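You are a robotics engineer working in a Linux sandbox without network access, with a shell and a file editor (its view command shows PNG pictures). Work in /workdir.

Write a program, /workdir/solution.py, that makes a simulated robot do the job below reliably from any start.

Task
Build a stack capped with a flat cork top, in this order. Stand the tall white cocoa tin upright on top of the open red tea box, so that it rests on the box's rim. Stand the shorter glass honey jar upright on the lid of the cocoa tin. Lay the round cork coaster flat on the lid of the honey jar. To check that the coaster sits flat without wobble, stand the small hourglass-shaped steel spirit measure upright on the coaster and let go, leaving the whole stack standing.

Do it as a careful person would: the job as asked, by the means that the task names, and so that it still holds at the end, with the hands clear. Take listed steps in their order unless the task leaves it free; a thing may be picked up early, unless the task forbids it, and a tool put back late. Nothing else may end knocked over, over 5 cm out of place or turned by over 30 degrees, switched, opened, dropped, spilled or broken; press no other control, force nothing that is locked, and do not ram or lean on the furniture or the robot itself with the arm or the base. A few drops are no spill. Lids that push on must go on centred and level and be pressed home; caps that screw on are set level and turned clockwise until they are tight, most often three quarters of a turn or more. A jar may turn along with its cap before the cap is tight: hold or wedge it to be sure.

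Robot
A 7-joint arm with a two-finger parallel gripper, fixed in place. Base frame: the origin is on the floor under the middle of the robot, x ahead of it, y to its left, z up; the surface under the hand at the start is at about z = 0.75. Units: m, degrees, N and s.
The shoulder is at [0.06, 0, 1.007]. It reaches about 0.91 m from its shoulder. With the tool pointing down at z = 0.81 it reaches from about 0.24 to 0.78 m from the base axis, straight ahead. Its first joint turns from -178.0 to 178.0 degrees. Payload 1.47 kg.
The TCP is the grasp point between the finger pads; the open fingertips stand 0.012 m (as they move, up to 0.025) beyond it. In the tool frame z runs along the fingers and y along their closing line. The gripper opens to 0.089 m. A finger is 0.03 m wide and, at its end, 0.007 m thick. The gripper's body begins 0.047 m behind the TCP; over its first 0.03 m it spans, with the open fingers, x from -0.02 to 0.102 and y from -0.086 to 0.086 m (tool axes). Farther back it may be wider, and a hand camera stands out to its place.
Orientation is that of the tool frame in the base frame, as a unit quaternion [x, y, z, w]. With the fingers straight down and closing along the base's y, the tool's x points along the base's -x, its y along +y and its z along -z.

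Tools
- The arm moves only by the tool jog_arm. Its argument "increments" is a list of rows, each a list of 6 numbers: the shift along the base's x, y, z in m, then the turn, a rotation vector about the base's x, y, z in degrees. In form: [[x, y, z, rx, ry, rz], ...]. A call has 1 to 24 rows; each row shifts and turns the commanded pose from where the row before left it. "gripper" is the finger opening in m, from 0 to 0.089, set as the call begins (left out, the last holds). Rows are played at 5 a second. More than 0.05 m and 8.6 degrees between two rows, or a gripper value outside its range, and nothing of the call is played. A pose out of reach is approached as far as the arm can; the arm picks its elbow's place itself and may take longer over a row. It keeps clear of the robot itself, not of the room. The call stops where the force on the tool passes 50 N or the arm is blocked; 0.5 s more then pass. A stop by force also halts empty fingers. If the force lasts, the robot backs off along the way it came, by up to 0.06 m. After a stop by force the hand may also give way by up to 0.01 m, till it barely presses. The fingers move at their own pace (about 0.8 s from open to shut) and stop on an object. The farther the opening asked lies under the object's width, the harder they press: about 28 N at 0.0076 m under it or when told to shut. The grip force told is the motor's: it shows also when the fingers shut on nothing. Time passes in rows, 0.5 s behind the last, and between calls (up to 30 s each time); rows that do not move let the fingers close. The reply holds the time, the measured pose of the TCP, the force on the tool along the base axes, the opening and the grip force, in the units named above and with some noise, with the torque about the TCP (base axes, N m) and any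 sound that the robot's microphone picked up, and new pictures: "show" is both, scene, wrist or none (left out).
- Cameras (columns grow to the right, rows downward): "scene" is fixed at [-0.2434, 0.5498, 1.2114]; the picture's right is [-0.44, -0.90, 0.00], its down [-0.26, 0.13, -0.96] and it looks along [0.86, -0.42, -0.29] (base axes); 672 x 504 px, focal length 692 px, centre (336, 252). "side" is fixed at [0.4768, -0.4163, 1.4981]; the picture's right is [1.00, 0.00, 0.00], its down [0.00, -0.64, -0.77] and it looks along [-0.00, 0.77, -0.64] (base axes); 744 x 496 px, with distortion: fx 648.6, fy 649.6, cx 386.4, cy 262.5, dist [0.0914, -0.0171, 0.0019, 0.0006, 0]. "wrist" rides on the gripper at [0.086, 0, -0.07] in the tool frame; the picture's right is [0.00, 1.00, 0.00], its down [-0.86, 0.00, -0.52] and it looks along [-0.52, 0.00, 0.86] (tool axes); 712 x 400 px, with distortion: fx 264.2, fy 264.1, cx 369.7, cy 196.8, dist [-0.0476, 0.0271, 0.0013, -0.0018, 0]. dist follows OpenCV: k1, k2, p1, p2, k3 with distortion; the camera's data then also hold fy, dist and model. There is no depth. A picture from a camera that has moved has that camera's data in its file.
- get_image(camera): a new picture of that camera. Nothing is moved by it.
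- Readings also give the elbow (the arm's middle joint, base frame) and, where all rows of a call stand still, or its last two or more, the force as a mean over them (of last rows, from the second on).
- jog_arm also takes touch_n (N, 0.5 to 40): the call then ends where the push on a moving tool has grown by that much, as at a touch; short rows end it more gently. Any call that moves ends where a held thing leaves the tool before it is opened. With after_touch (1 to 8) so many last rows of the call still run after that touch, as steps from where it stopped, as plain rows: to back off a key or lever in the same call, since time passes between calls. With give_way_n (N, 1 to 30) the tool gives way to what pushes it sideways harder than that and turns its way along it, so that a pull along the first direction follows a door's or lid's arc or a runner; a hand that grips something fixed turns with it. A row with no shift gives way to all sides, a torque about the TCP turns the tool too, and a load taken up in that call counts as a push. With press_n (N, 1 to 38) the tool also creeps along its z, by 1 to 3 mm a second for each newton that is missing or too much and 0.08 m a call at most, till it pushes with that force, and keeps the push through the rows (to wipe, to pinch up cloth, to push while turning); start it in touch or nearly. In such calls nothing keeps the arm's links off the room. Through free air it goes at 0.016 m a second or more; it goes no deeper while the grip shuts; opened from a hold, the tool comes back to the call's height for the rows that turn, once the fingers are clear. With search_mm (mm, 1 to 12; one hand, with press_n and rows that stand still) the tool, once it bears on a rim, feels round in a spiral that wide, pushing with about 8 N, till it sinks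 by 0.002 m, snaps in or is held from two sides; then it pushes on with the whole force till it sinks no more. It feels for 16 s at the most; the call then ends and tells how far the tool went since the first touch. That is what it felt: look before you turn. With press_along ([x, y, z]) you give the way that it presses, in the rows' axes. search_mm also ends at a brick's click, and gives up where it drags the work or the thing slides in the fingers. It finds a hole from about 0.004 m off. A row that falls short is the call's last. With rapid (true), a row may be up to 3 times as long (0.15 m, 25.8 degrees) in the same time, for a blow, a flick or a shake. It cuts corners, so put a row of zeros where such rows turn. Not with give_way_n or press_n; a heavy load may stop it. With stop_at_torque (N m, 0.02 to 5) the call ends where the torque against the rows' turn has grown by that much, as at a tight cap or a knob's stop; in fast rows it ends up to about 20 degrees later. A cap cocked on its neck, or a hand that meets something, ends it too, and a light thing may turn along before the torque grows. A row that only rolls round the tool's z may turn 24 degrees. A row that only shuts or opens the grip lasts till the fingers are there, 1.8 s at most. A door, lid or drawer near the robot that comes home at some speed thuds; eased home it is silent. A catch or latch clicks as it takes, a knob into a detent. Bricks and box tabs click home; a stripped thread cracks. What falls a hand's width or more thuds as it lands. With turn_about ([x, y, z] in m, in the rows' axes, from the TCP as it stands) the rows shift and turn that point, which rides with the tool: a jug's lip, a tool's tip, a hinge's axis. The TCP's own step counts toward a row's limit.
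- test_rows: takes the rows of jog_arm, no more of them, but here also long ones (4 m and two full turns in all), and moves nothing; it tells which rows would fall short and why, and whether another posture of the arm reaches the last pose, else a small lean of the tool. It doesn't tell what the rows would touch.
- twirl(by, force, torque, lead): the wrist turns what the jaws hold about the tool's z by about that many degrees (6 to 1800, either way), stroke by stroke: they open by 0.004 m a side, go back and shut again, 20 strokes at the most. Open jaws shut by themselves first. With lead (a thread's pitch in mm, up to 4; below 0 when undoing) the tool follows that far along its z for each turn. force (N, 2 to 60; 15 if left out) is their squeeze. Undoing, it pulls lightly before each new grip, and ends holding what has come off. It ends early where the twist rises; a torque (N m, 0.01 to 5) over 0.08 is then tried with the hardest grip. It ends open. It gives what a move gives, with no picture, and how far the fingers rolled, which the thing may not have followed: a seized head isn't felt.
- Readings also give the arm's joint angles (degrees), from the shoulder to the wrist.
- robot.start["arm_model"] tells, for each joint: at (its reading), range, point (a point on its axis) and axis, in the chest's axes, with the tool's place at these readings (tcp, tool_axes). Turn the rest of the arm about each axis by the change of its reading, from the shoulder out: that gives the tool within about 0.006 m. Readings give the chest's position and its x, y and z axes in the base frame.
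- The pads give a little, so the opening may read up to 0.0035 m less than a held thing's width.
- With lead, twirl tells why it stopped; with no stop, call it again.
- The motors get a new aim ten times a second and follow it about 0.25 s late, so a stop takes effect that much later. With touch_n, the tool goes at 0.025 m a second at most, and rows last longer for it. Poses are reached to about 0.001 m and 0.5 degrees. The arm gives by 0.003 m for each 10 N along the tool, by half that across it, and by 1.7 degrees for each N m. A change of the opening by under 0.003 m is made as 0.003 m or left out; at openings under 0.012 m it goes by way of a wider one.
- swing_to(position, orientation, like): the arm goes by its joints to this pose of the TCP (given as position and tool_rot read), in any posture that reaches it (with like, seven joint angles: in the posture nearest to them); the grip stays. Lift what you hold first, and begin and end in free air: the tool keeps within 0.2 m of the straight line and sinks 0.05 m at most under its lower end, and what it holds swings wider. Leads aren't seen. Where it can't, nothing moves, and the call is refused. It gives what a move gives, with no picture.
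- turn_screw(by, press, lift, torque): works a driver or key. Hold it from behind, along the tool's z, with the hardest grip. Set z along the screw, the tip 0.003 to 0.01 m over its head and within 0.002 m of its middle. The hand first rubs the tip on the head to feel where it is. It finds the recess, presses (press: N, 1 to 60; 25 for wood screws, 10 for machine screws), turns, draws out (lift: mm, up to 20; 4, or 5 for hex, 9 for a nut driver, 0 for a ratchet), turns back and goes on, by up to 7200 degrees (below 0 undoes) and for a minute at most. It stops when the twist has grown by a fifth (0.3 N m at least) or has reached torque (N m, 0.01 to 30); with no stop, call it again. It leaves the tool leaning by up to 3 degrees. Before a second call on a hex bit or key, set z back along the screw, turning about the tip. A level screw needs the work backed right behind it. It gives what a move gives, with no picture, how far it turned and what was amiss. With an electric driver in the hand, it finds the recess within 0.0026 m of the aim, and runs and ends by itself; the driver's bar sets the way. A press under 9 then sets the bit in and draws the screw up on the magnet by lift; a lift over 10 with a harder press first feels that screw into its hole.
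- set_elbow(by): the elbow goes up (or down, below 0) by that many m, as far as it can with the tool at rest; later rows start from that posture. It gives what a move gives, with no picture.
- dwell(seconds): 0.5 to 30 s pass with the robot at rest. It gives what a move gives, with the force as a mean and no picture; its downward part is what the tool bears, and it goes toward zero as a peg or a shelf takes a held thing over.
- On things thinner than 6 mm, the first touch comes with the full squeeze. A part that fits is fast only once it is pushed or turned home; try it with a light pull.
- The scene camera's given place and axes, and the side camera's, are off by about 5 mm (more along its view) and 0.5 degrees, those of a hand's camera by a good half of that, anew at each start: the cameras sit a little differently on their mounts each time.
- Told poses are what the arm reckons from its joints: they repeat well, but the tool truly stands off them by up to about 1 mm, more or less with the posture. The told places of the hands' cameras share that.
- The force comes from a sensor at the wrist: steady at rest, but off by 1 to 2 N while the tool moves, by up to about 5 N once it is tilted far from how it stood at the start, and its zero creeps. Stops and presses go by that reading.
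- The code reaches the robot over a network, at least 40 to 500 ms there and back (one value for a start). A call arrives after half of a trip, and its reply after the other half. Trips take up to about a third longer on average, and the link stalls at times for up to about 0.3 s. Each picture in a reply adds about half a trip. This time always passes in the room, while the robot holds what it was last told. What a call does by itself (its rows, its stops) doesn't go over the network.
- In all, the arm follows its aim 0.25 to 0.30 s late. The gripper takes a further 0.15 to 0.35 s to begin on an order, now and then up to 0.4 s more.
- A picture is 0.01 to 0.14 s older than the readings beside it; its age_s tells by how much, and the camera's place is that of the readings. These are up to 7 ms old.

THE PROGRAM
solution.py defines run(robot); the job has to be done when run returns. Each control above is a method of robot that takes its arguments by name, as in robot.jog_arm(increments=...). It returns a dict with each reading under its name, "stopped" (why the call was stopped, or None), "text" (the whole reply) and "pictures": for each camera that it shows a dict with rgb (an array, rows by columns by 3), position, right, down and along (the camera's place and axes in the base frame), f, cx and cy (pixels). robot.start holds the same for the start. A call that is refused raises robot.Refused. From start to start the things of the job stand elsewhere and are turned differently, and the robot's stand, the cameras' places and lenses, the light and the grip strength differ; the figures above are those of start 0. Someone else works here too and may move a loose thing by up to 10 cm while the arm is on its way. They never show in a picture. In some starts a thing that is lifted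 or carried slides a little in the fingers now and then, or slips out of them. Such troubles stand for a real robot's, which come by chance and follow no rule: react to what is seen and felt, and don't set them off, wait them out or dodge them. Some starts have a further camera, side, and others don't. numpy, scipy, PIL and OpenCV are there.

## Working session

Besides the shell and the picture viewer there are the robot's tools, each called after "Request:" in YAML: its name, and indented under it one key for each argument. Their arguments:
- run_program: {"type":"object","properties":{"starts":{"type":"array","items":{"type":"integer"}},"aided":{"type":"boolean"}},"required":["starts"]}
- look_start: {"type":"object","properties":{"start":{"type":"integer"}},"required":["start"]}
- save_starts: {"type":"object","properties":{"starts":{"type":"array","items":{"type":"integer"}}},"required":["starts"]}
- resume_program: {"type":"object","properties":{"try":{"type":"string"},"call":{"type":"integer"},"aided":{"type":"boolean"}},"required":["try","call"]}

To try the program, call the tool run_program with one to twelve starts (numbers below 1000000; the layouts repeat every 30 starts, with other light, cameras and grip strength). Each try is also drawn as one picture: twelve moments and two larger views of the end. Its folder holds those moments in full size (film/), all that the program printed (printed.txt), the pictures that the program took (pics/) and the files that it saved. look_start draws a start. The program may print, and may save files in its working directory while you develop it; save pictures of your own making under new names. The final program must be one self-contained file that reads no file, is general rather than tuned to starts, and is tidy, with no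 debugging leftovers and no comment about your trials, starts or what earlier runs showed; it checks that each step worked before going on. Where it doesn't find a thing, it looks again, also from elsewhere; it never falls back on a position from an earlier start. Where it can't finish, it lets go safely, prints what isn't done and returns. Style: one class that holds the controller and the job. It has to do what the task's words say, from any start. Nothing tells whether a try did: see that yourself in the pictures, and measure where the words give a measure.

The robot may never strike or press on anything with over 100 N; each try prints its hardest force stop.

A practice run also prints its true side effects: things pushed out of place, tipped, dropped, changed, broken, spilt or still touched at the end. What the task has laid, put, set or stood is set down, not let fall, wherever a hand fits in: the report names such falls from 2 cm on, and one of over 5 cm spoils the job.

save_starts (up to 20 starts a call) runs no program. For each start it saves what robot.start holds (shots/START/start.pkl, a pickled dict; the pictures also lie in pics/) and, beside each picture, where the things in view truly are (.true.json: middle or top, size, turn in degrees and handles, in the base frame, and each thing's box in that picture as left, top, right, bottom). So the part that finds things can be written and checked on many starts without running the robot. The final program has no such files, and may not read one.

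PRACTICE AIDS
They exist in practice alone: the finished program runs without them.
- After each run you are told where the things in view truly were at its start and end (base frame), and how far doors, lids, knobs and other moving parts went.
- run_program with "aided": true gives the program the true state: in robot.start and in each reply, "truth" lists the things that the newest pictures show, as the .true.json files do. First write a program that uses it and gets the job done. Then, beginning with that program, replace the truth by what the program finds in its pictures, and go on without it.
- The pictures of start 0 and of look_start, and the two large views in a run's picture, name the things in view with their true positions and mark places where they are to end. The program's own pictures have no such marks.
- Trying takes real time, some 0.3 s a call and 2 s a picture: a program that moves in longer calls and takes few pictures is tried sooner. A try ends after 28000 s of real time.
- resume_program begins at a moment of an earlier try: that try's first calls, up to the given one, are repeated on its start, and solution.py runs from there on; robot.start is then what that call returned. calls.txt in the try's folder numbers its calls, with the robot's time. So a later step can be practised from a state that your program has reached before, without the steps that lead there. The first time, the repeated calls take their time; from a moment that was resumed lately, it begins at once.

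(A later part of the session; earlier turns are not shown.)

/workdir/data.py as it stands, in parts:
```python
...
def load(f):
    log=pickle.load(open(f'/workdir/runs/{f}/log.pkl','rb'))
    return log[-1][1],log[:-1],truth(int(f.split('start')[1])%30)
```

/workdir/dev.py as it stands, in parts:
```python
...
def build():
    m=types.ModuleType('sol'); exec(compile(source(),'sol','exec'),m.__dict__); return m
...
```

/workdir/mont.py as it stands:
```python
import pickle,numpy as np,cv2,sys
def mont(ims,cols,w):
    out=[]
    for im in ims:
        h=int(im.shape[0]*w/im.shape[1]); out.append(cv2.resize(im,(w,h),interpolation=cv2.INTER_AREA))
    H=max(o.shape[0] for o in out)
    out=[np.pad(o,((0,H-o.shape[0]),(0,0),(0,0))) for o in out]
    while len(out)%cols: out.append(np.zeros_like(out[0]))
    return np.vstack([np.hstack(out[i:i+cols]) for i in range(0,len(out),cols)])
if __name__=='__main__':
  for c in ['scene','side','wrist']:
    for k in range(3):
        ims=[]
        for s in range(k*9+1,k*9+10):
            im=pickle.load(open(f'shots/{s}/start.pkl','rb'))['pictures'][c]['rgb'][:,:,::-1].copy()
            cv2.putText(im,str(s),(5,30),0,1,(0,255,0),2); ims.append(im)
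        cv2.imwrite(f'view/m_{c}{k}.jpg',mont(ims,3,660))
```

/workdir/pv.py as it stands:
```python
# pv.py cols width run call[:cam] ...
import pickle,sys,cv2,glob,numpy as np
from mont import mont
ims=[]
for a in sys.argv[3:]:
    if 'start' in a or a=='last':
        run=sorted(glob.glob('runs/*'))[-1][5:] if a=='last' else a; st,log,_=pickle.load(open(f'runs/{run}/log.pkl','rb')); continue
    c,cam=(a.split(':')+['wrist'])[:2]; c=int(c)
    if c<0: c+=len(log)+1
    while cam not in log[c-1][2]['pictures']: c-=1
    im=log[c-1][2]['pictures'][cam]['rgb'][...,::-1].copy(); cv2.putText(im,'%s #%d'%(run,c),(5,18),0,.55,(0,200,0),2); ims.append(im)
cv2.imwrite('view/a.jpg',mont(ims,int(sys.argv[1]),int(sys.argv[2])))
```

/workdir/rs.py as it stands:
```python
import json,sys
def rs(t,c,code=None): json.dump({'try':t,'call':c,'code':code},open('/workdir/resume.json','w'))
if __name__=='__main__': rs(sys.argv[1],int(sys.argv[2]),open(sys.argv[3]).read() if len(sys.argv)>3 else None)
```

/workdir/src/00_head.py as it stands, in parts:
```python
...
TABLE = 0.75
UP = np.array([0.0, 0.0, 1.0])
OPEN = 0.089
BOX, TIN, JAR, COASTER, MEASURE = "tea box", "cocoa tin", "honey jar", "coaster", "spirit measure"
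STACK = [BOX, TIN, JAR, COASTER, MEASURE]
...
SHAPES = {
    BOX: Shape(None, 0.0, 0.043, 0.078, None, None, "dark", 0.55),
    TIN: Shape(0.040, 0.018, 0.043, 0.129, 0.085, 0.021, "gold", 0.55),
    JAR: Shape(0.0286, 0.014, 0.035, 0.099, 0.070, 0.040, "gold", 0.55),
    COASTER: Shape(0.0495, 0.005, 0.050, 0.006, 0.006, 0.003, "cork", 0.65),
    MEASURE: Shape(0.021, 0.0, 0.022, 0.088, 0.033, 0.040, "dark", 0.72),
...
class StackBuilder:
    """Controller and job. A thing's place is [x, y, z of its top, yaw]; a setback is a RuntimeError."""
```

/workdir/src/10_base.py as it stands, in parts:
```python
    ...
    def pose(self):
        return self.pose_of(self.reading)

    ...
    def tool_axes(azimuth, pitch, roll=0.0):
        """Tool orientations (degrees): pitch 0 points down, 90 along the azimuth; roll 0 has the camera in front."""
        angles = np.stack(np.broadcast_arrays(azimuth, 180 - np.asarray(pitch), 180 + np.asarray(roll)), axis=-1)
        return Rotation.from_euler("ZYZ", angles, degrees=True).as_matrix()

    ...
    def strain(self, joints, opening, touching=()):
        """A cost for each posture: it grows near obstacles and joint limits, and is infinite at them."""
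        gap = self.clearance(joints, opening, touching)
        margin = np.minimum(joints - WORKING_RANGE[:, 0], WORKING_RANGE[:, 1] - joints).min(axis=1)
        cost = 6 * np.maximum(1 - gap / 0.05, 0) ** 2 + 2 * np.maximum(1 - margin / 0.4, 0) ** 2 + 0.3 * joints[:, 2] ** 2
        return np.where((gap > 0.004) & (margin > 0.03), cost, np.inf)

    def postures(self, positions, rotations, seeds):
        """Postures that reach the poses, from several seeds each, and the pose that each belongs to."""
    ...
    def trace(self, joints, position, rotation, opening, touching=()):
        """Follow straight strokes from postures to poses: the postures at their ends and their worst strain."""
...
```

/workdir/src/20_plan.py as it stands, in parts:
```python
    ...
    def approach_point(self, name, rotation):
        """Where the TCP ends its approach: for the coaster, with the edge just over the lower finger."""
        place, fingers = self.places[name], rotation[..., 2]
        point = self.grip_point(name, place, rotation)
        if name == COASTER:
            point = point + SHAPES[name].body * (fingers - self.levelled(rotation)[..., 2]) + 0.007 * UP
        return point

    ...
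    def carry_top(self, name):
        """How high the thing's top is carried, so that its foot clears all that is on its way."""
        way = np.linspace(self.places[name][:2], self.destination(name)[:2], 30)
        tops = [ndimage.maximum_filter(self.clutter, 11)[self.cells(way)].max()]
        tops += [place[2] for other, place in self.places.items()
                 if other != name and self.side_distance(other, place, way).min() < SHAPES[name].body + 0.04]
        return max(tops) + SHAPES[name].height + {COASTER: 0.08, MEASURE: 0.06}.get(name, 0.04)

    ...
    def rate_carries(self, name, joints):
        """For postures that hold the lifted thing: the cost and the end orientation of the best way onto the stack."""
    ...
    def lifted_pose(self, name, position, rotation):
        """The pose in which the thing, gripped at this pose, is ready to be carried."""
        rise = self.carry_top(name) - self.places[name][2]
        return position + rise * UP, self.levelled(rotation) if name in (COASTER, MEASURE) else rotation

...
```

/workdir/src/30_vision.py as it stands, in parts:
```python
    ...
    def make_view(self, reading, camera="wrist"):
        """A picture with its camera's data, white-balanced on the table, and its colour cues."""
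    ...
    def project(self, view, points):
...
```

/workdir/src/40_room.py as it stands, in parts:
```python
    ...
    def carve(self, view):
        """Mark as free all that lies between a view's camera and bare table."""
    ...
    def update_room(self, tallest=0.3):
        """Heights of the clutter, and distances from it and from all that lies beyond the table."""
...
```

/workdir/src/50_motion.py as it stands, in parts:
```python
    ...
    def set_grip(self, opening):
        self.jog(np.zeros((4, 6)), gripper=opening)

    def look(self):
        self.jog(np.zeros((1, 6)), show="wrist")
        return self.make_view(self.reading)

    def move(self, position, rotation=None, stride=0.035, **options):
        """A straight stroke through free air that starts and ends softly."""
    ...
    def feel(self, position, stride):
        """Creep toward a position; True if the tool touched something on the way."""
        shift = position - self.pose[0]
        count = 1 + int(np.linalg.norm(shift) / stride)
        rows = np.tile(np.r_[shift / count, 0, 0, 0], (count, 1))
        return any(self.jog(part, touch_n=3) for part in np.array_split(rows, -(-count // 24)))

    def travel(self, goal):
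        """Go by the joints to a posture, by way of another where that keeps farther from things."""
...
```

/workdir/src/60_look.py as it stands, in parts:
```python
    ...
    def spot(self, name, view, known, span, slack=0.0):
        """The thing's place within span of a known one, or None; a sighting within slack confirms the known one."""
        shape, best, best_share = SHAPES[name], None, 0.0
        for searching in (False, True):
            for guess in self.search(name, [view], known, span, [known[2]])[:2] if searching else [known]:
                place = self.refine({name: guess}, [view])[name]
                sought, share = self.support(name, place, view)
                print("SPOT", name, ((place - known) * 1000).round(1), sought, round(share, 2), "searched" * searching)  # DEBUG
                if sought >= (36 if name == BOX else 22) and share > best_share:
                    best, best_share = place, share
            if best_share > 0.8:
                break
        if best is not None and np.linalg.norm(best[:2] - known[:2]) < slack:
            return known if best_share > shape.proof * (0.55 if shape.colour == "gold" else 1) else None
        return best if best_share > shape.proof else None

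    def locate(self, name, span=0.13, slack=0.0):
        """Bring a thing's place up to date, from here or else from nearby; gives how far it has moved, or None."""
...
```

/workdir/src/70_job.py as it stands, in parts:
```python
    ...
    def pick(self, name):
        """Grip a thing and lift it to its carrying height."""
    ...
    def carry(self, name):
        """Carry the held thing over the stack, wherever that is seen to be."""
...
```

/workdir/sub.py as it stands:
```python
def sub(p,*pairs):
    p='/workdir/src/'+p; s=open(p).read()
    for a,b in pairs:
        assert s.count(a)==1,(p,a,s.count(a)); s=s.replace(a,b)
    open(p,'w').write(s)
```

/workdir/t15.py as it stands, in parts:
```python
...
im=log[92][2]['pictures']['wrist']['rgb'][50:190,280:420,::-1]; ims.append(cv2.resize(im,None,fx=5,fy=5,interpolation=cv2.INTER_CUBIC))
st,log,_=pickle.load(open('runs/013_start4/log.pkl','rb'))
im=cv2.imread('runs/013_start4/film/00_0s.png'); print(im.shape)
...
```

View /workdir/view/a.jpg

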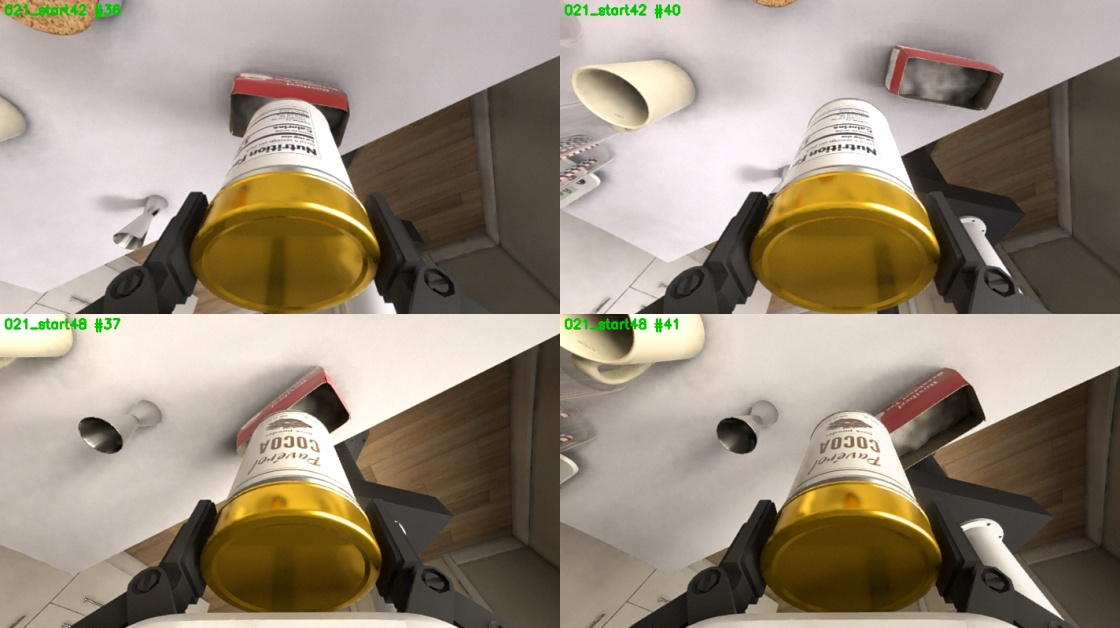

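```bash
cd /workdir && python3 - <<'E'
from sub import sub
sub('60_look.py',("""        shape, best, best_share = SHAPES[name], None, 0.0
""","""        shape, best, best_share, enough = SHAPES[name], None, 0.0, False
"""),("""                if sought >= (36 if name == BOX else 22) and share > best_share:
                    best, best_share = place, share
            if best_share > 0.8:
                break
        if best is not None and np.linalg.norm(best[:2] - known[:2]) < slack:
""","""                if sought >= 12 and share > best_share:
                    best, best_share, enough = place, share, sought >= (36 if name == BOX else 22)
            if best_share > 0.8:
                break
        if not enough:
            return None
        if np.linalg.norm(best[:2] - known[:2]) < slack:
"""))
E
cat > st.py <<'E'
# full offline state of a run at a call
import pickle,types,numpy as np,dev
np.set_printoptions(suppress=True,linewidth=170,precision=3)
def full(run,c=None,m=None):
    m=m or dev.build()
    st,log,_=pickle.load(open(f'runs/{run}/log.pkl','rb')); log=log[:c]
    b=m.StackBuilder(types.SimpleNamespace(start=st)); b.mount_error=log[-1][3]['mount_error']
    for k,a,r,s in log:
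        b.held=s['held']; b.footprints+=[(n,p) for n,p in s['places'].items() if not any(p is q for _,q in b.footprints)]
        if 'wrist' in r['pictures']: b.carve(b.make_view(r))
    b.places=dict(s['places']); b.stacked=list(s['stacked']); b.reading=r; b.update_room()
    return m,b,log
E
cat > t21.py <<'E'
from st import *
m,b,log=full('021_start45'); b.stacked.append(m.TIN); name=m.JAR
print(b.places,b.shoulder,b.carry_top(name))
b.update_room(.05)
az,p,ro=(c.ravel() for c in np.meshgrid(np.arange(0,360,15),[0,18,35,50,65],[0,180]))
R=b.tool_axes(az,p,ro); P=b.approach_point(name,R); J,I=b.postures(P,R,8); c=b.strain(J,.089,[name]); k=np.isfinite(c); J,I,c=J[k],I[k],c[k]
pt,rot=P[I],R[I]; so=pt-.075*rot[...,2]
ab,wi=b.trace(J,so,rot,.089,[name]); ab,wd=b.trace(ab,so+.05*m.UP,rot,.089,[name]); li,wu=b.trace(J,*b.lifted_pose(name,pt,rot),.089,[name])
cc=b.rate_carries(name,li)[0]
for i in np.unique(I):
    s=np.flatnonzero(I==i); j=s[np.argmin(sum(np.minimum(x[s],20) for x in(c,wi,wd,wu,cc)))]
    print(az[i],p[i],ro[i],np.array([c[j],wi[j],wd[j],wu[j],cc[j]]).round(1),np.degrees(J[j]).round())
E
python3 t21.py
```

```text
{'tea box': array([0.543, 0.258, 0.828, 1.032]), 'cocoa tin': array([0.543, 0.258, 0.957, 1.032]), 'honey jar': array([0.665, 0.319, 0.849, 0.   ]), 'coaster': array([0.553, 0.439, 0.817, 0.   ]), 'spirit measure': array([0.388, 0.296, 0.838, 0.   ])} [ 0.06  -0.     1.007] 1.096
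0 0 0 [1.5 1.5 0.5 inf inf] [27. 53.  1. 63. -1. 64. 28.]
15 0 0 [2.1 2.1 0.9 inf inf] [27. 53.  1. 63. -1. 64. 13.]
30 0 0 [2.3 2.3 1.  inf inf] [28. 53. -0. 63.  0. 64. -2.]
45 0 0 [1.9 1.9 0.7 inf inf] [ 28.  53.  -0.  63.   0.  64. -17.]
60 0 0 [2.5 2.5 0.4 inf inf] [ 28.  53.  -0.  63.   0.  64. -32.]
60 0 180 [4.2 4.2 3.4 inf inf] [ 31.  54.  -6.  63.   6.  64. 145.]
75 0 0 [4.5 4.5 0.7 inf inf] [ 28.  53.   0.  63.  -0.  64. -47.]
75 0 180 [4.5 4.5 0.7 inf inf] [ 31.  54.  -6.  63.   5.  64. 130.]
135 0 0 [4.5 4.5 3.4 inf inf] [  27.   53.    1.   63.   -1.   63. -107.]
135 0 180 [4.5 4.5 3.4 inf inf] [28. 53. -1. 63.  1. 64. 73.]
150 0 0 [2.5 2.5 1.6 inf inf] [  25.   54.    5.   63.   -5.   64. -120.]
150 0 180 [2.5 2.5 1.6 inf inf] [28. 53. -1. 63.  1. 64. 57.]
165 0 0 [2.1 2.1 1.6 inf inf] [  26.   54.    4.   63.   -3.   64. -136.]
165 0 180 [0.9 0.9 0.3 inf inf] [28. 53. -0. 63.  0. 64. 43.]
180 0 180 [1.5 1.5 0.5 inf inf] [27. 53.  1. 63. -1. 64. 28.]
195 0 180 [2.1 2.1 0.9 inf inf] [27. 53.  1. 63. -1. 64. 13.]
210 0 180 [2.3 2.3 1.  inf inf] [28. 53. -0. 63.  0. 64. -2.]
225 0 180 [1.9 1.9 0.7 inf inf] [ 28.  53.  -1.  63.   1.  64. -18.]
240 0 0 [4.2 4.2 3.4 inf inf] [ 31.  54.  -5.  63.   5.  64. 146.]
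240 0 180 [2.5 2.5 0.4 inf inf] [ 28.  53.  -0.  63.   0.  64. -32.]
255 0 0 [4.5 4.5 0.7 inf inf] [ 31.  54.  -6.  63.   5.  64. 130.]
255 0 180 [4.5 4.5 0.7 inf inf] [ 28.  53.   0.  63.  -0.  64. -47.]
315 0 0 [4.5 4.5 3.4 inf inf] [28. 53. -0. 63.  0. 64. 73.]
315 0 180 [4.5 4.5 3.4 inf inf] [  26.   53.    3.   63.   -2.   64. -106.]
330 0 0 [2.5 2.5 1.6 inf inf] [28. 53. -1. 63.  1. 64. 57.]
330 0 180 [2.5 2.5 1.6 inf inf] [  25.   54.    5.   63.   -5.   64. -120.]
345 0 0 [0.9 0.9 0.3 inf inf] [28. 53. -0. 63.  0. 64. 43.]
345 0 180 [2.1 2.1 1.6 inf inf] [  26.   54.    4.   63.   -3.   64. -136.]
0 18 0 [ 5. inf inf  5.  0.] [ 31.  41.  -1.  89. -14.  35.  40.]
60 18 0 [4.4 inf 4.6 4.1 0. ] [ 24.  42.   2.  88.  15.  36. -46.]
75 18 0 [ 5. inf inf  4.  0.] [ 22.  44.   3.  83.  18.  43. -63.]
75 18 180 [ 5. inf inf  4.  0.] [ 27.  44.  -4.  83.  24.  44. 114.]
135 18 0 [5.1 inf inf inf inf] [  20.   63.    5.   45.   12.   79. -115.]
135 18 180 [5.1 inf inf inf inf] [21. 63.  3. 45. 14. 79. 64.]
315 18 0 [5.  inf inf inf 0.5] [ 35.  50.  -4.  72. -18.  56.  87.]
315 18 180 [5.  inf inf inf 0.5] [ 31.  50.   3.  71. -23.  57. -90.]
330 18 0 [3.4 inf inf 3.4 0. ] [ 34.  46.  -2.  79. -19.  48.  74.]
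330 18 180 [3.4 inf inf 3.4 0. ] [  30.   46.    3.   79.  -24.   49. -103.]
345 18 0 [4.  inf inf 3.7 0. ] [ 33.  43.  -3.  85. -17.  41.  58.]
345 18 180 [4.  inf inf 3.7 0. ] [  28.   43.    4.   84.  -23.   42. -118.]
```

```bash
cd /workdir && tail -14 runs/021_start49/dbg.txt | cut -c1-150; grep "NOTE coaster" runs/021_start49/dbg.txt | tail -2; cat xmon.py
cat > c1.py <<'E'
def test(b=b):
    place=np.array([0.566,0.473,0.756,0]); b.places[COASTER]=place
    b.set_grip(OPEN)
    az=np.arange(0,360,15); R=b.tool_axes(az,0*az)
    P=place[:3]-0.0415*R[...,0]; P[:,2]=TABLE+0.0135
    J,I=b.postures(P,R,8); c=b.strain(J,OPEN,[COASTER]); k=c.argmin(); R=R[I[k]]; P=P[I[k]]
    print('AZ',az[I[k]],c[k],P)
    above,_=b.trace(J[[k]],P+.08*UP,R,OPEN,[COASTER]); b.travel(above[0])
    b.locate(COASTER); place=b.places[COASTER]; P[:2]=(place[:3]-0.0415*R[:,0])[:2]
    b.move(P+.03*UP,R); b.look()
    print('FEEL',b.feel(P-.006*UP,.0016))
    b.move(b.pose[0]+.003*UP); b.look()
    b.set_grip(0.08); b.look()
    b.move(b.pose[0]+.03*UP); b.look()
    b.move(b.pose[0]+.05*UP); b.look(); b.robot.get_image(camera='scene')
b.build=test
E
python3 dev.py; python3 rs.py 021_start49 116 c1.py
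```

```text
NOTE coaster [ 0.5664  0.4735  0.756  -0.    ] t 232.0
NOPLAN 0.3
NOPLAN 0.11
NOPLAN 0.05
Setback: no grip brings the coaster onto the stack.
NOPLAN 0.3
NOPLAN 0.11
NOPLAN 0.05
Setback: no grip brings the coaster onto the stack.
NOPLAN 0.3
NOPLAN 0.11
NOPLAN 0.05
Setback: no grip brings the coaster onto the stack.
Not done: stacking the coaster, the spirit measure.
NOTE coaster [0.4461 0.4747 0.8171 0.    ] t 152.7
NOTE coaster [ 0.5664  0.4735  0.756  -0.    ] t 232.0
def monitor(b):
    jog=b.jog
    def j(rows,**o):
        if not b.held: return jog(rows,**o)
        rows=np.asarray(rows,float); s=None
        for part in np.array_split(rows,-(-len(rows)//6)):
            o['show']='wrist'; key=b.held.name if b.held else ''
            try: s=jog(part,**o)
            finally:
                p,R=b.pose
                for t in b.reading.get('truth',[]):
                    if t['name']==key: print('TRUE',key,((np.array(t['centre'])-p)@R*1000).round(),t['tilt'],'z %.3f'%p[2],'o',b.reading['opening'])
            if s: break
        return s
    b.jog=j
monitor(b)
```

Request:
resume_program:
  try: "021_start49"
  call: 116
  aided: true

```text
start 49: the program ran to its end; ended at 261 s after 15 calls; force stops 0; side effects: mat tipped; picture: runs/022_start49/film.png
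truly, at the start (base frame, m): cocoa tin middle [0.59, 0.085, 0.813], turned -152.0 degrees; tea box middle [0.408, 0.108, 0.789], turned -156.0 degrees; honey jar middle [0.581, 0.253, 0.798], turned -176.0 degrees; lid middle [0.59, 0.085, 0.87], turned -152.0 degrees; coaster middle [0.445, 0.474, 0.815], turned -45.0 degrees; lid middle [0.581, 0.253, 0.842], turned -176.0 degrees; spirit measure middle [0.103, 0.397, 0.794], turned -34.0 degrees; dial middle [0.445, 0.474, 0.798], turned to 0.0 degrees (shut 0.0, open 355.0); kitchen timer middle [0.445, 0.474, 0.767], turned -45.0 degrees; opened yoghurt bottle middle [0.399, 0.683, 0.799], turned 125.0 degrees; mug middle [0.23, 0.647, 0.797], turned 155.0 degrees
truly, at the end (base frame, m): 
truly, parts that move: dial turns from 0 (shut) to 355 (open) degrees: 0 at the start, 0 to 0 on the way, 0 at the end; syrup pump slides from 0 (shut) to 13 (open) mm: -0 at the start, -0 to -0 on the way, -0 at the end
CRASH Traceback (most recent call last):
```

```bash
cd /workdir && cat runs/022_start49/dbg.txt | cut -c1-190 | sed 's/ \[[- 0-9]*\] F/ F/' | tail -32; python3 pv.py 2 560 022_start49 -8 -5 -3 -1
```

```text
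  #117 jog_a 4 {'gripper': 0.089} t 239.5 [0.5669, 0.4767, 0.9557] F [0.5, -0.4, 0.0] T [0.07, 0.08, 0.04] o 0.0888  
AZ 0 inf [0.5245 0.473  0.7635]
TRAVEL 0 0.0 0.062 [45. 46.  0. 71. -0. 63. 46.]
  #118 swing 0 {} t 241.0 [0.5246, 0.4723, 0.8434] F [0.4, -0.2, -0.2] T [0.02, 0.06, 0.02] o 0.0888  
  #119 jog_a 1 {'show': 'wrist'} t 242.0 [0.5245, 0.4733, 0.8435] F [0.1, -0.4, -0.1] T [0.06, 0.02, 0.01] o 0.0888  
SPOT coaster [ 0.7 -0.3 -0.  -0. ] 64 1.0 
NOTE coaster [ 0.5667  0.4727  0.756  -0.    ] t 242.0
  #120 jog_a 4 {} t 243.8 [0.5255, 0.4717, 0.7938] F [0.4, -0.5, 0.2] T [0.08, 0.05, 0.02] o 0.0888  
  #121 jog_a 1 {'show': 'wrist'} t 244.7 [0.5254, 0.4718, 0.7942] F [0.2, -0.3, 0.0] T [0.05, 0.03, 0.02] o 0.0888  
  #122 jog_a 23 {'touch_n': 3} t 250.0 [0.525, 0.4722, 0.7622] F [-0.1, -0.7, 0.8] T [0.05, 0.03, 0.01] o 0.0888 stopped in row 22: the force on the tool changed by as
FEEL True
  #123 jog_a 2 {} t 251.1 [0.5252, 0.4721, 0.7656] F [0.1, -0.5, -0.2] T [0.07, 0.02, 0.01] o 0.0888  
  #124 jog_a 1 {'show': 'wrist'} t 252.0 [0.5252, 0.4721, 0.7652] F [0.1, -0.4, -0.1] T [0.06, 0.02, 0.01] o 0.0888  
  #125 jog_a 4 {'gripper': 0.08} t 254.1 [0.525, 0.4726, 0.7656] F [0.5, 0.0, 0.8] T [0.09, 0.04, 0.0] o 0.0799  
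  #126 jog_a 1 {'show': 'wrist'} t 255.0 [0.525, 0.4726, 0.7656] F [0.5, 0.0, 0.9] T [0.09, 0.02, 0.0] o 0.0799  
  #127 jog_a 3 {} t 256.5 [0.5249, 0.4722, 0.7954] F [0.1, -0.5, -0.2] T [0.07, 0.02, 0.01] o 0.0799  
  #128 jog_a 1 {'show': 'wrist'} t 257.4 [0.5249, 0.4723, 0.7952] F [0.1, -0.3, -0.3] T [0.05, 0.02, 0.01] o 0.0799  
  #129 jog_a 4 {} t 259.1 [0.5252, 0.4724, 0.8452] F [0.1, -0.2, -0.1] T [0.04, 0.02, 0.01] o 0.0799  
  #130 jog_a 1 {'show': 'wrist'} t 260.1 [0.5252, 0.4724, 0.8451] F [0.2, -0.3, -0.2] T [0.04, 0.03, 0.01] o 0.0799  
CRASH Traceback (most recent call last):
  File "solution.py", line 1048, in run
    try: b.build()
         ~~~~~~~^^
  File "<string>", line 15, in test
  File "solution.py", line 1030, in g
    print('  #%d'%len(log),k[:5],len(a.get('increments',[])),extra,'t',r['time'],r['position'],np.round(r['joint angles']).astype(int),'F',r['wrist_force'],'T',r['ft_torque'],'o',r['opening'
                                                                       ~^^^^^^^^
KeyError: 'time'
```

View /workdir/view/a.jpg

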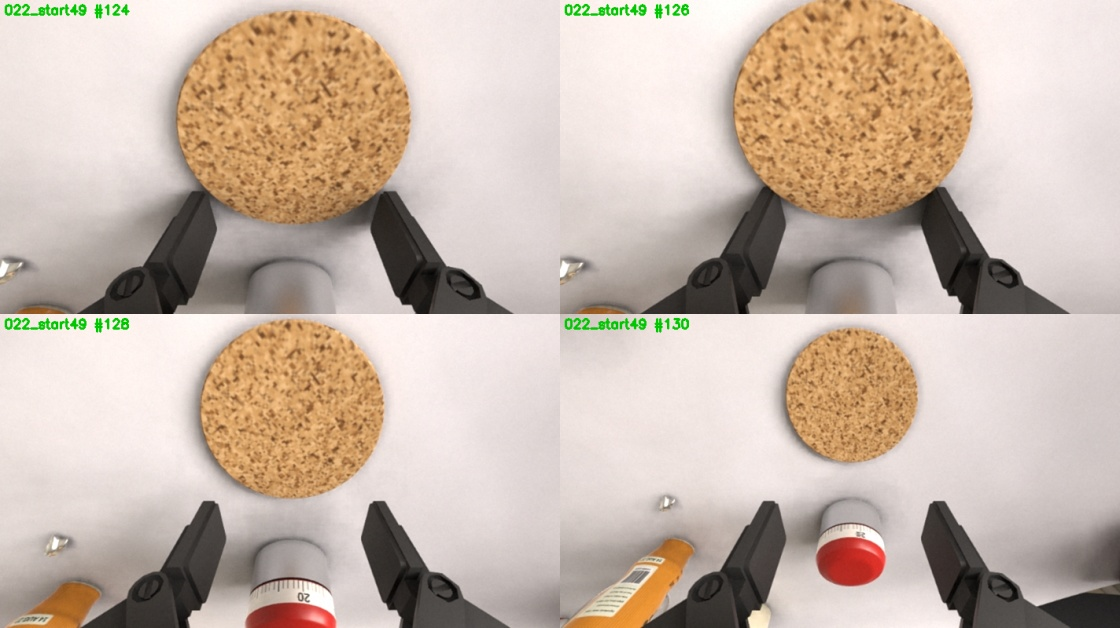

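```bash
cd /workdir && cat > c1.py <<'E'
def test(b=b):
    place=np.array([0.566,0.473,0.756,0]); b.places[COASTER]=place
    b.set_grip(OPEN)
    R=b.tool_axes(90,0); P=place[:3]-0.045*R[:,0]; P[2]=TABLE+0.0135
    J,I=b.postures(P[None]+.08*UP,R[None],8); c=b.strain(J,OPEN,[COASTER]); k=c.argmin(); b.travel(J[k])
    b.locate(COASTER); place=b.places[COASTER]; P[:2]=(place[:3]-0.045*R[:,0])[:2]
    b.move(P+.015*UP,R)
    print('FEEL',b.feel(P-.006*UP,.0016))
    b.move(b.pose[0]+.0025*UP); 
    b.move(b.pose[0]+.013*R[:,0],stride=.003); b.look()
    b.set_grip(0.0855); b.look()
    b.set_grip(0.082); b.look()
    b.move(b.pose[0]+.04*UP); b.look()
b.build=test
E
python3 rs.py 021_start49 116 c1.py
```

```text
(no output)
```

Request:
resume_program:
  try: "021_start49"
  call: 116

```text
start 49: the program ran to its end; ended at 261 s after 14 calls; force stops 0; side effects: mat tipped; mat was dropped, not set down; picture: runs/023_start49/film.png
truly, at the start (base frame, m): cocoa tin middle [0.59, 0.085, 0.813], turned -152.0 degrees; tea box middle [0.408, 0.108, 0.789], turned -156.0 degrees; honey jar middle [0.581, 0.253, 0.798], turned -176.0 degrees; lid middle [0.59, 0.085, 0.87], turned -152.0 degrees; coaster middle [0.445, 0.474, 0.815], turned -45.0 degrees; lid middle [0.581, 0.253, 0.842], turned -176.0 degrees; spirit measure middle [0.103, 0.397, 0.794], turned -34.0 degrees; dial middle [0.445, 0.474, 0.798], turned to 0.0 degrees (shut 0.0, open 355.0); kitchen timer middle [0.445, 0.474, 0.767], turned -45.0 degrees; opened yoghurt bottle middle [0.399, 0.683, 0.799], turned 125.0 degrees; mug middle [0.23, 0.647, 0.797], turned 155.0 degrees
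truly, at the end (base frame, m): 
truly, parts that move: dial turns from 0 (shut) to 355 (open) degrees: 0 at the start, 0 to 0 on the way, 0 at the end
```

```bash
cd /workdir && cat runs/023_start49/dbg.txt | cut -c1-190 | sed 's/ \[[- 0-9]*\] F/ F/' | tail -12; python3 pv.py 2 560 023_start49 -7 -5 -3 -1
```

```text
  #120 jog_a 4 {} t 244.4 [0.5664, 0.4279, 0.7781] F [0.3, -0.4, -0.3] T [0.07, 0.04, 0.02] o 0.0888  
  #121 jog_a 13 {'touch_n': 3} t 247.7 [0.5666, 0.4279, 0.7624] F [-0.4, -0.3, 0.9] T [0.03, -0.02, 0.01] o 0.0888 stopped in row 13: the force on the tool chan
FEEL True
  #122 jog_a 2 {} t 248.9 [0.5666, 0.428, 0.764] F [0.2, -0.5, -0.1] T [0.07, 0.04, 0.01] o 0.0888  
  #123 jog_a 8 {} t 251.2 [0.5661, 0.4411, 0.7644] F [0.2, -0.5, 0.0] T [0.07, 0.02, 0.02] o 0.0888  
  #124 jog_a 1 {'show': 'wrist'} t 252.2 [0.5663, 0.441, 0.7646] F [0.1, -0.5, -0.1] T [0.07, 0.01, 0.01] o 0.0888  
  #125 jog_a 4 {'gripper': 0.0855} t 254.3 [0.5663, 0.4409, 0.7647] F [0.1, -0.3, -0.1] T [0.05, 0.02, 0.01] o 0.0857  
  #126 jog_a 1 {'show': 'wrist'} t 255.2 [0.5663, 0.441, 0.7647] F [0.1, -0.3, -0.4] T [0.04, 0.02, 0.01] o 0.0857  
  #127 jog_a 4 {'gripper': 0.082} t 256.9 [0.5665, 0.4409, 0.7649] F [0.5, -0.4, 0.3] T [0.06, 0.0, 0.01] o 0.0816  
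  #128 jog_a 1 {'show': 'wrist'} t 257.9 [0.5664, 0.4409, 0.7649] F [0.7, -0.3, 0.6] T [0.05, 0.01, 0.01] o 0.0816  
  #129 jog_a 3 {} t 259.5 [0.566, 0.4412, 0.8046] F [0.0, -0.3, -0.3] T [0.05, 0.0, 0.01] o 0.0816  
  #130 jog_a 1 {'show': 'wrist'} t 260.4 [0.5661, 0.4411, 0.8042] F [0.0, -0.5, -0.4] T [0.08, 0.0, 0.01] o 0.0816  
```

View /workdir/view/a.jpg

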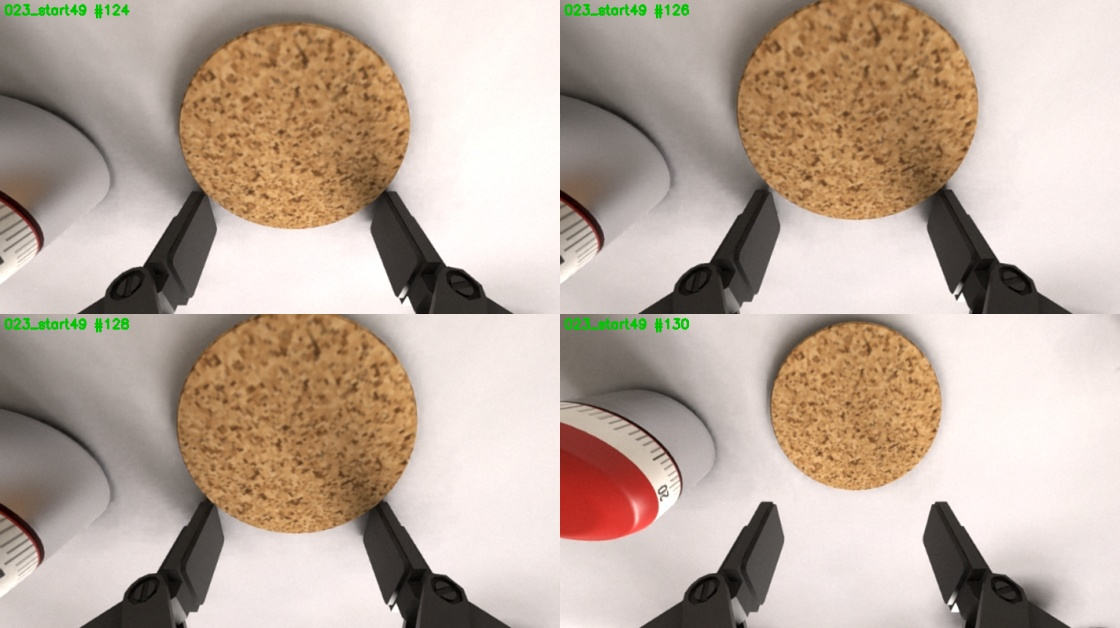

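```bash
cd /workdir && python3 - <<'E'
import pickle,cv2,numpy as np
st,log,_=pickle.load(open('runs/023_start49/log.pkl','rb'))
ims=[]
for c in (124,130):
    im=log[c-1][2]['pictures']['wrist']['rgb'][...,::-1].astype(np.float32)
    im=(255*(im/255)**.5).astype(np.uint8)
    ims.append(cv2.resize(im[220:340,190:310],None,fx=4.5,fy=4.5,interpolation=cv2.INTER_CUBIC))
cv2.imwrite('view/a.jpg',np.hstack(ims))
E
```

```text
(no output)
```

View /workdir/view/a.jpg

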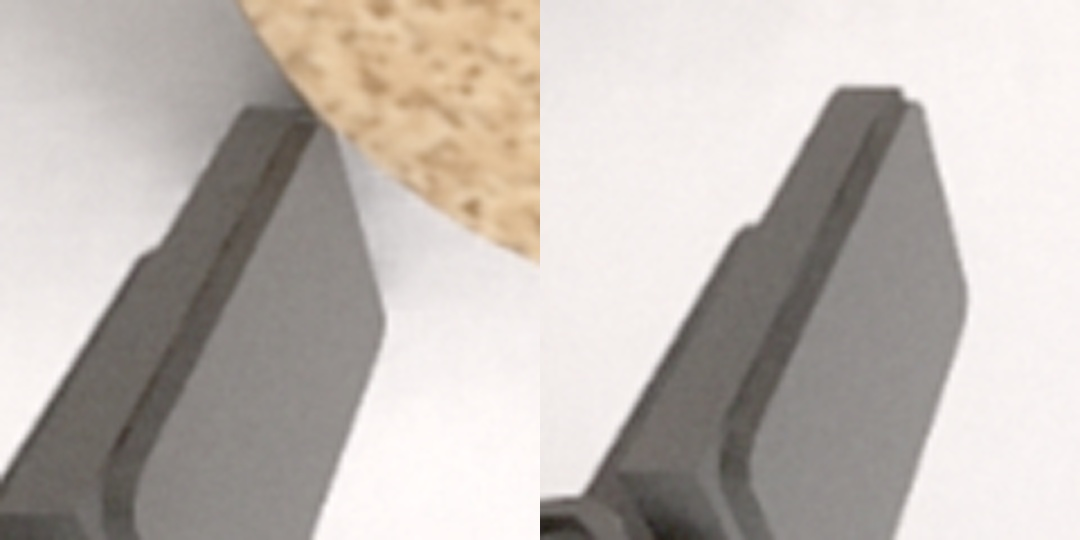

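```bash
cd /workdir && cat > c1.py <<'E'
def test(b=b):
    place=np.array([0.566,0.473,0.756,0]); b.places[COASTER]=place
    b.set_grip(OPEN)
    R=b.tool_axes(90,-12); P=place[:3]-0.05*np.array([0,1,0]); P[2]=TABLE+0.0135
    J,I=b.postures(P[None]+.08*UP,R[None],8); c=b.strain(J,OPEN,[COASTER]); k=c.argmin(); b.travel(J[k])
    b.locate(COASTER); place=b.places[COASTER]; P[:2]=(place[:3]-0.05*np.array([0,1,0]))[:2]
    b.move(P+.015*UP,R)
    print('FEEL',b.feel(P-.006*UP,.0016))
    b.move(b.pose[0]+.002*UP); 
    b.move(b.pose[0]+.02*np.array([0,1,0]),stride=.003); b.look()
    b.set_grip(0.0); b.look()
    b.move(b.pose[0]+.04*UP); b.look()
b.build=test
E
python3 rs.py 021_start49 116 c1.py
```

```text
(no output)
```

Request:
resume_program:
  try: "021_start49"
  call: 116

```text
start 49: the program ran to its end; ended at 258 s after 12 calls; force stops 0; side effects: mat tipped; picture: runs/024_start49/film.png
truly, at the start (base frame, m): cocoa tin middle [0.59, 0.085, 0.813], turned -152.0 degrees; tea box middle [0.408, 0.108, 0.789], turned -156.0 degrees; honey jar middle [0.581, 0.253, 0.798], turned -176.0 degrees; lid middle [0.59, 0.085, 0.87], turned -152.0 degrees; coaster middle [0.445, 0.474, 0.815], turned -45.0 degrees; lid middle [0.581, 0.253, 0.842], turned -176.0 degrees; spirit measure middle [0.103, 0.397, 0.794], turned -34.0 degrees; dial middle [0.445, 0.474, 0.798], turned to 0.0 degrees (shut 0.0, open 355.0); kitchen timer middle [0.445, 0.474, 0.767], turned -45.0 degrees; opened yoghurt bottle middle [0.399, 0.683, 0.799], turned 125.0 degrees; mug middle [0.23, 0.647, 0.797], turned 155.0 degrees
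truly, at the end (base frame, m): cocoa tin middle [0.409, 0.109, 0.891], turned -152.0 degrees; tea box middle [0.408, 0.108, 0.789], turned -156.0 degrees; honey jar middle [0.41, 0.109, 1.005], turned -176.0 degrees; lid middle [0.409, 0.109, 0.948], turned -152.0 degrees; coaster middle [0.566, 0.506, 0.753], turned -132.0 degrees; lid middle [0.41, 0.109, 1.049], turned -176.0 degrees; spirit measure middle [0.103, 0.397, 0.794], turned -34.0 degrees; dial middle [0.445, 0.474, 0.798], turned to 0.0 degrees (shut 0.0, open 355.0); kitchen timer middle [0.445, 0.474, 0.767], turned -45.0 degrees; round glass middle [0.715, 0.561, 0.796], turned -45.0 degrees; white yoghurt bottle middle [0.648, 0.661, 0.799], turned 155.0 degrees; foil lid of the white yoghurt bottle middle [0.649, 0.664, 0.846]; dark blue yoghurt bottle middle [0.71, 0.642, 0.799], turned 144.0 degrees; crumpled foil lid middle [0.473, 0.66, 0.753], turned 7.0 degrees; foil lid of the dark blue yoghurt bottle middle [0.712, 0.644, 0.846]; green ice cream ball middle [0.747, 0.269, 0.779], turned -45.0 degrees
truly, parts that move: dial turns from 0 (shut) to 355 (open) degrees: 0 at the start, 0 to 0 on the way, 0 at the end
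```

```bash
cd /workdir && cat runs/024_start49/dbg.txt | cut -c1-190 | sed 's/ \[[- 0-9]*\] F/ F/' | tail -8; python3 pv.py 3 400 024_start49 -5 -3 -1
```

```text
FEEL True
  #122 jog_a 2 {} t 248.8 [0.5659, 0.4226, 0.767] F [-0.1, -0.4, -0.2] T [0.05, -0.01, 0.01] o 0.0888  
  #123 jog_a 12 {} t 251.9 [0.5662, 0.4424, 0.7666] F [-0.5, -0.5, -0.1] T [0.08, -0.07, 0.02] o 0.0888  
  #124 jog_a 1 {'show': 'wrist'} t 252.8 [0.566, 0.4424, 0.767] F [0.1, -0.5, 0.0] T [0.07, 0.01, 0.0] o 0.0888  
  #125 jog_a 4 {'gripper': 0.0} t 254.9 [0.5674, 0.4448, 0.7768] F [1.0, -1.1, 2.4] T [0.04, -0.12, 0.0] o 0.0019 stopped in row 1: the held thing left the tool
  #126 jog_a 1 {'show': 'wrist'} t 255.8 [0.5666, 0.4452, 0.7766] F [1.0, -0.9, 1.6] T [0.08, -0.03, -0.01] o 0.0  
  #127 jog_a 3 {} t 257.2 [0.5667, 0.4461, 0.8155] F [-0.1, -0.5, -0.4] T [0.04, -0.01, 0.01] o 0.0  
  #128 jog_a 1 {'show': 'wrist'} t 258.2 [0.5669, 0.4459, 0.8159] F [-0.1, -0.4, -0.2] T [0.06, -0.02, 0.01] o 0.0  
```

View /workdir/view/a.jpg

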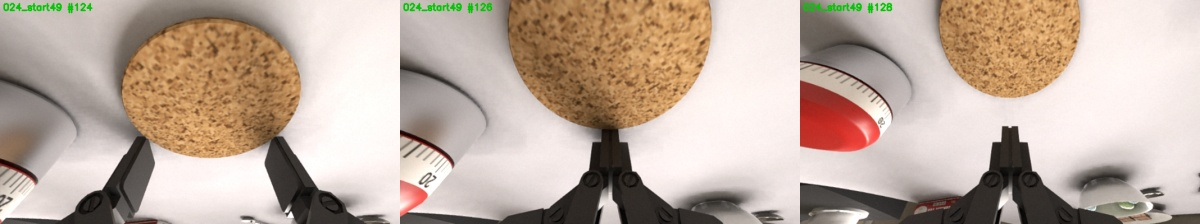

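```bash
cd /workdir && cat > c2.py <<'E'
def test(b=b):
    name=COASTER if COASTER not in b.stacked and JAR in b.stacked+[None] or b.pose[0][2]<.86 and abs(b.pose[1][2,2])<.6 else JAR
    b.stacked=STACK[:STACK.index(name)]
    b.approach=lambda n:b.pose[1]
    b.pick(name)
b.build=test
E
sed -i 's/-(-len(rows)\/\/6)/-(-len(rows)\/\/CH)/; 1i CH=2' xmon.py; sed -i 's/^def monitor(b):/def monitor(b,CH=CH):/' xmon.py; python3 rs.py 021_start49 75 c2.py
```

```text
(no output)
```

Request:
resume_program:
  try: "021_start49"
  call: 75
  aided: true

```text
start 49: the program ran to its end; ended at 171 s after 7 calls; force stops 0; side effects: mat tipped; mat was dropped, not set down; mat doesn't lie flat; picture: runs/025_start49/film.png
truly, at the start (base frame, m): cocoa tin middle [0.59, 0.085, 0.813], turned -152.0 degrees; tea box middle [0.408, 0.108, 0.789], turned -156.0 degrees; honey jar middle [0.581, 0.253, 0.798], turned -176.0 degrees; lid middle [0.59, 0.085, 0.87], turned -152.0 degrees; coaster middle [0.445, 0.474, 0.815], turned -45.0 degrees; lid middle [0.581, 0.253, 0.842], turned -176.0 degrees; spirit measure middle [0.103, 0.397, 0.794], turned -34.0 degrees; dial middle [0.445, 0.474, 0.798], turned to 0.0 degrees (shut 0.0, open 355.0); kitchen timer middle [0.445, 0.474, 0.767], turned -45.0 degrees; opened yoghurt bottle middle [0.399, 0.683, 0.799], turned 125.0 degrees; mug middle [0.23, 0.647, 0.797], turned 155.0 degrees
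truly, at the end (base frame, m): cocoa tin middle [0.409, 0.109, 0.891], turned -152.0 degrees; tea box middle [0.408, 0.108, 0.789], turned -156.0 degrees; honey jar middle [0.41, 0.109, 1.005], turned -176.0 degrees; lid middle [0.409, 0.109, 0.948], turned -152.0 degrees; coaster middle [0.491, 0.485, 0.789], turned -57.0 degrees; lid middle [0.41, 0.109, 1.049], turned -176.0 degrees; spirit measure middle [0.103, 0.397, 0.794], turned -34.0 degrees; dial middle [0.445, 0.474, 0.798], turned to 0.0 degrees (shut 0.0, open 355.0); kitchen timer middle [0.445, 0.474, 0.767], turned -45.0 degrees; opened yoghurt bottle middle [0.399, 0.683, 0.799], turned 125.0 degrees; mug middle [0.23, 0.647, 0.797], turned 155.0 degrees; crumpled foil lid middle [0.473, 0.66, 0.753], turned 7.0 degrees; foil lid of the white yoghurt bottle middle [0.649, 0.664, 0.846]; round glass middle [0.304, 0.771, 0.796], turned -45.0 degrees; white yoghurt bottle middle [0.648, 0.661, 0.799], turned 155.0 degrees; tall glass middle [0.169, 0.735, 0.825], turned -45.0 degrees
truly, parts that move: dial turns from 0 (shut) to 355 (open) degrees: 0 at the start, 0 to 0 on the way, 0 at the end
CRASH Traceback (most recent call last):
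```

```bash
cd /workdir && grep -E "TRUE|Error" runs/025_start49/dbg.txt | cut -c1-150
```

```text
TRUE coaster [ 2. -0. 61.] 18 z 0.849 o 0.006
TRUE coaster [ 2. -0. 62.] 17 z 0.871 o 0.006
TRUE coaster [ 2. -1. 62.] 14 z 0.905 o 0.006
TRUE coaster [ 2.  1. 68.] 13 z 0.946 o 0.006
TRUE coaster [-12. 178. 137.] 47 z 0.991 o 0.0
    raise RuntimeError(f"the {name} slipped out of the fingers")
RuntimeError: the coaster slipped out of the fingers
```

```bash
cd /workdir && cat > c2.py <<'E'
def test(b=b):
    name=COASTER
    b.stacked=STACK[:STACK.index(name)]
    b.approach=lambda n:b.pose[1]
    mv=b.move
    def move(p,R=None,**o):
        if b.held and p is b.held.lifted[0]: mv(b.pose[0]+.04*UP,R)
        mv(p,R,**o)
    b.move=move
    b.pick(name); b.carry(name)
b.build=test
E
python3 rs.py 021_start49 75 c2.py
```

```text
(no output)
```

Request:
resume_program:
  try: "021_start49"
  call: 75
  aided: true

```text
start 49: the program ran to its end; ended at 192 s after 25 calls; force stops 0; side effects: mat is still touched; picture: runs/026_start49/film.png
truly, at the start (base frame, m): cocoa tin middle [0.59, 0.085, 0.813], turned -152.0 degrees; tea box middle [0.408, 0.108, 0.789], turned -156.0 degrees; honey jar middle [0.581, 0.253, 0.798], turned -176.0 degrees; lid middle [0.59, 0.085, 0.87], turned -152.0 degrees; coaster middle [0.445, 0.474, 0.815], turned -45.0 degrees; lid middle [0.581, 0.253, 0.842], turned -176.0 degrees; spirit measure middle [0.103, 0.397, 0.794], turned -34.0 degrees; dial middle [0.445, 0.474, 0.798], turned to 0.0 degrees (shut 0.0, open 355.0); kitchen timer middle [0.445, 0.474, 0.767], turned -45.0 degrees; opened yoghurt bottle middle [0.399, 0.683, 0.799], turned 125.0 degrees; mug middle [0.23, 0.647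, 0.797], turned 155.0 degrees
truly, at the end (base frame, m): cocoa tin middle [0.409, 0.109, 0.891], turned -152.0 degrees; tea box middle [0.408, 0.108, 0.789], turned -156.0 degrees; honey jar middle [0.41, 0.109, 1.005], turned -176.0 degrees; lid middle [0.409, 0.109, 0.948], turned -152.0 degrees; coaster middle [0.409, 0.107, 1.165], turned -105.0 degrees; lid middle [0.41, 0.109, 1.049], turned -176.0 degrees; spirit measure middle [0.103, 0.397, 0.794], turned -34.0 degrees
truly, parts that move: dial turns from 0 (shut) to 355 (open) degrees: 0 at the start, 0 to 0 on the way, 0 at the end; syrup pump slides from 0 (shut) to 13 (open) mm: -0 at the start, -0 to -0 on the way, -0 at the end
```

```bash
cd /workdir && grep -E "TRUE|Error" runs/026_start49/dbg.txt | cut -c1-150
```

```text
TRUE coaster [ 2. -1. 62.] 11 z 0.855 o 0.006
TRUE coaster [ 2. -1. 62.] 1 z 0.876 o 0.006
TRUE coaster [ 2. -1. 62.] 1 z 0.880 o 0.006
TRUE coaster [ 2. -0. 62.] 1 z 0.889 o 0.006
TRUE coaster [ 2. -0. 62.] 1 z 0.913 o 0.006
TRUE coaster [ 2.  0. 62.] 0 z 0.947 o 0.006
TRUE coaster [ 2.  0. 62.] 0 z 0.989 o 0.006
TRUE coaster [ 2. -0. 62.] 0 z 1.034 o 0.006
TRUE coaster [ 2. -0. 62.] 0 z 1.078 o 0.006
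TRUE coaster [ 2.  0. 62.] 0 z 1.116 o 0.006
TRUE coaster [ 2. -0. 62.] 0 z 1.147 o 0.006
TRUE coaster [ 2. -0. 62.] 0 z 1.163 o 0.006
TRUE coaster [ 2. -0. 62.] 0 z 1.165 o 0.006
TRUE coaster [ 2. -0. 61.] 0 z 1.166 o 0.006
TRUE coaster [ 2.  0. 62.] 0 z 1.165 o 0.006
TRUE coaster [ 2. -0. 62.] 0 z 1.165 o 0.006
TRUE coaster [ 2. -0. 62.] 0 z 1.165 o 0.006
TRUE coaster [ 2. -0. 61.] 0 z 1.165 o 0.006
TRUE coaster [ 2.  0. 62.] 0 z 1.165 o 0.006
TRUE coaster [ 2. -1. 62.] 1 z 1.165 o 0.006
TRUE coaster [ 1.  0. 62.] 1 z 1.165 o 0.006
TRUE coaster [ 2.  0. 62.] 1 z 1.165 o 0.006
TRUE coaster [ 2.  1. 61.] 0 z 1.165 o 0.006
```

```bash
cd /workdir && cat > t22.py <<'E'
from st import *
import cv2,sys
from mont import mont
ims=[]
for run,P,c0 in (('021_start51',[.475,.242,.785],58),('013_start4',None,None)):
    st,log,_=pickle.load(open(f'runs/{run}/log.pkl','rb'))
    if P is None:
        print(open(f'runs/{run}/dbg.txt').read().count('wrist'),[ (i+1) for i,l in enumerate(log) if l[2]['stopped'] and 'left' in l[2]['stopped']],len(log)); continue
    m=dev.build(); b=m.StackBuilder(types.SimpleNamespace(start=st)); b.mount_error=log[-1][3]['mount_error']
    for i,(k,a,r,s) in enumerate(log[c0:110],c0+1):
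        if 'wrist' not in r['pictures']: continue
        v=b.make_view(r); c=b.project(v,np.array(P)); d=(P-v.origin)@v.axes[:,2]
        if not(40<c[0]<670 and 40<c[1]<360): continue
        s_=280/(.16*264/d); M=np.array([[s_,0,140-s_*c[0]],[0,s_,140-s_*c[1]]])
        im=cv2.warpAffine(r['pictures']['wrist']['rgb'][...,::-1],M,(280,280),flags=cv2.INTER_CUBIC); cv2.putText(im,'#%d %.2f'%(i,d),(5,18),0,.55,(0,200,0),2); ims.append(im)
cv2.imwrite('view/a.jpg',mont(ims[:12],4,280))
E
python3 t22.py
```

```text
25 [49] 79
```

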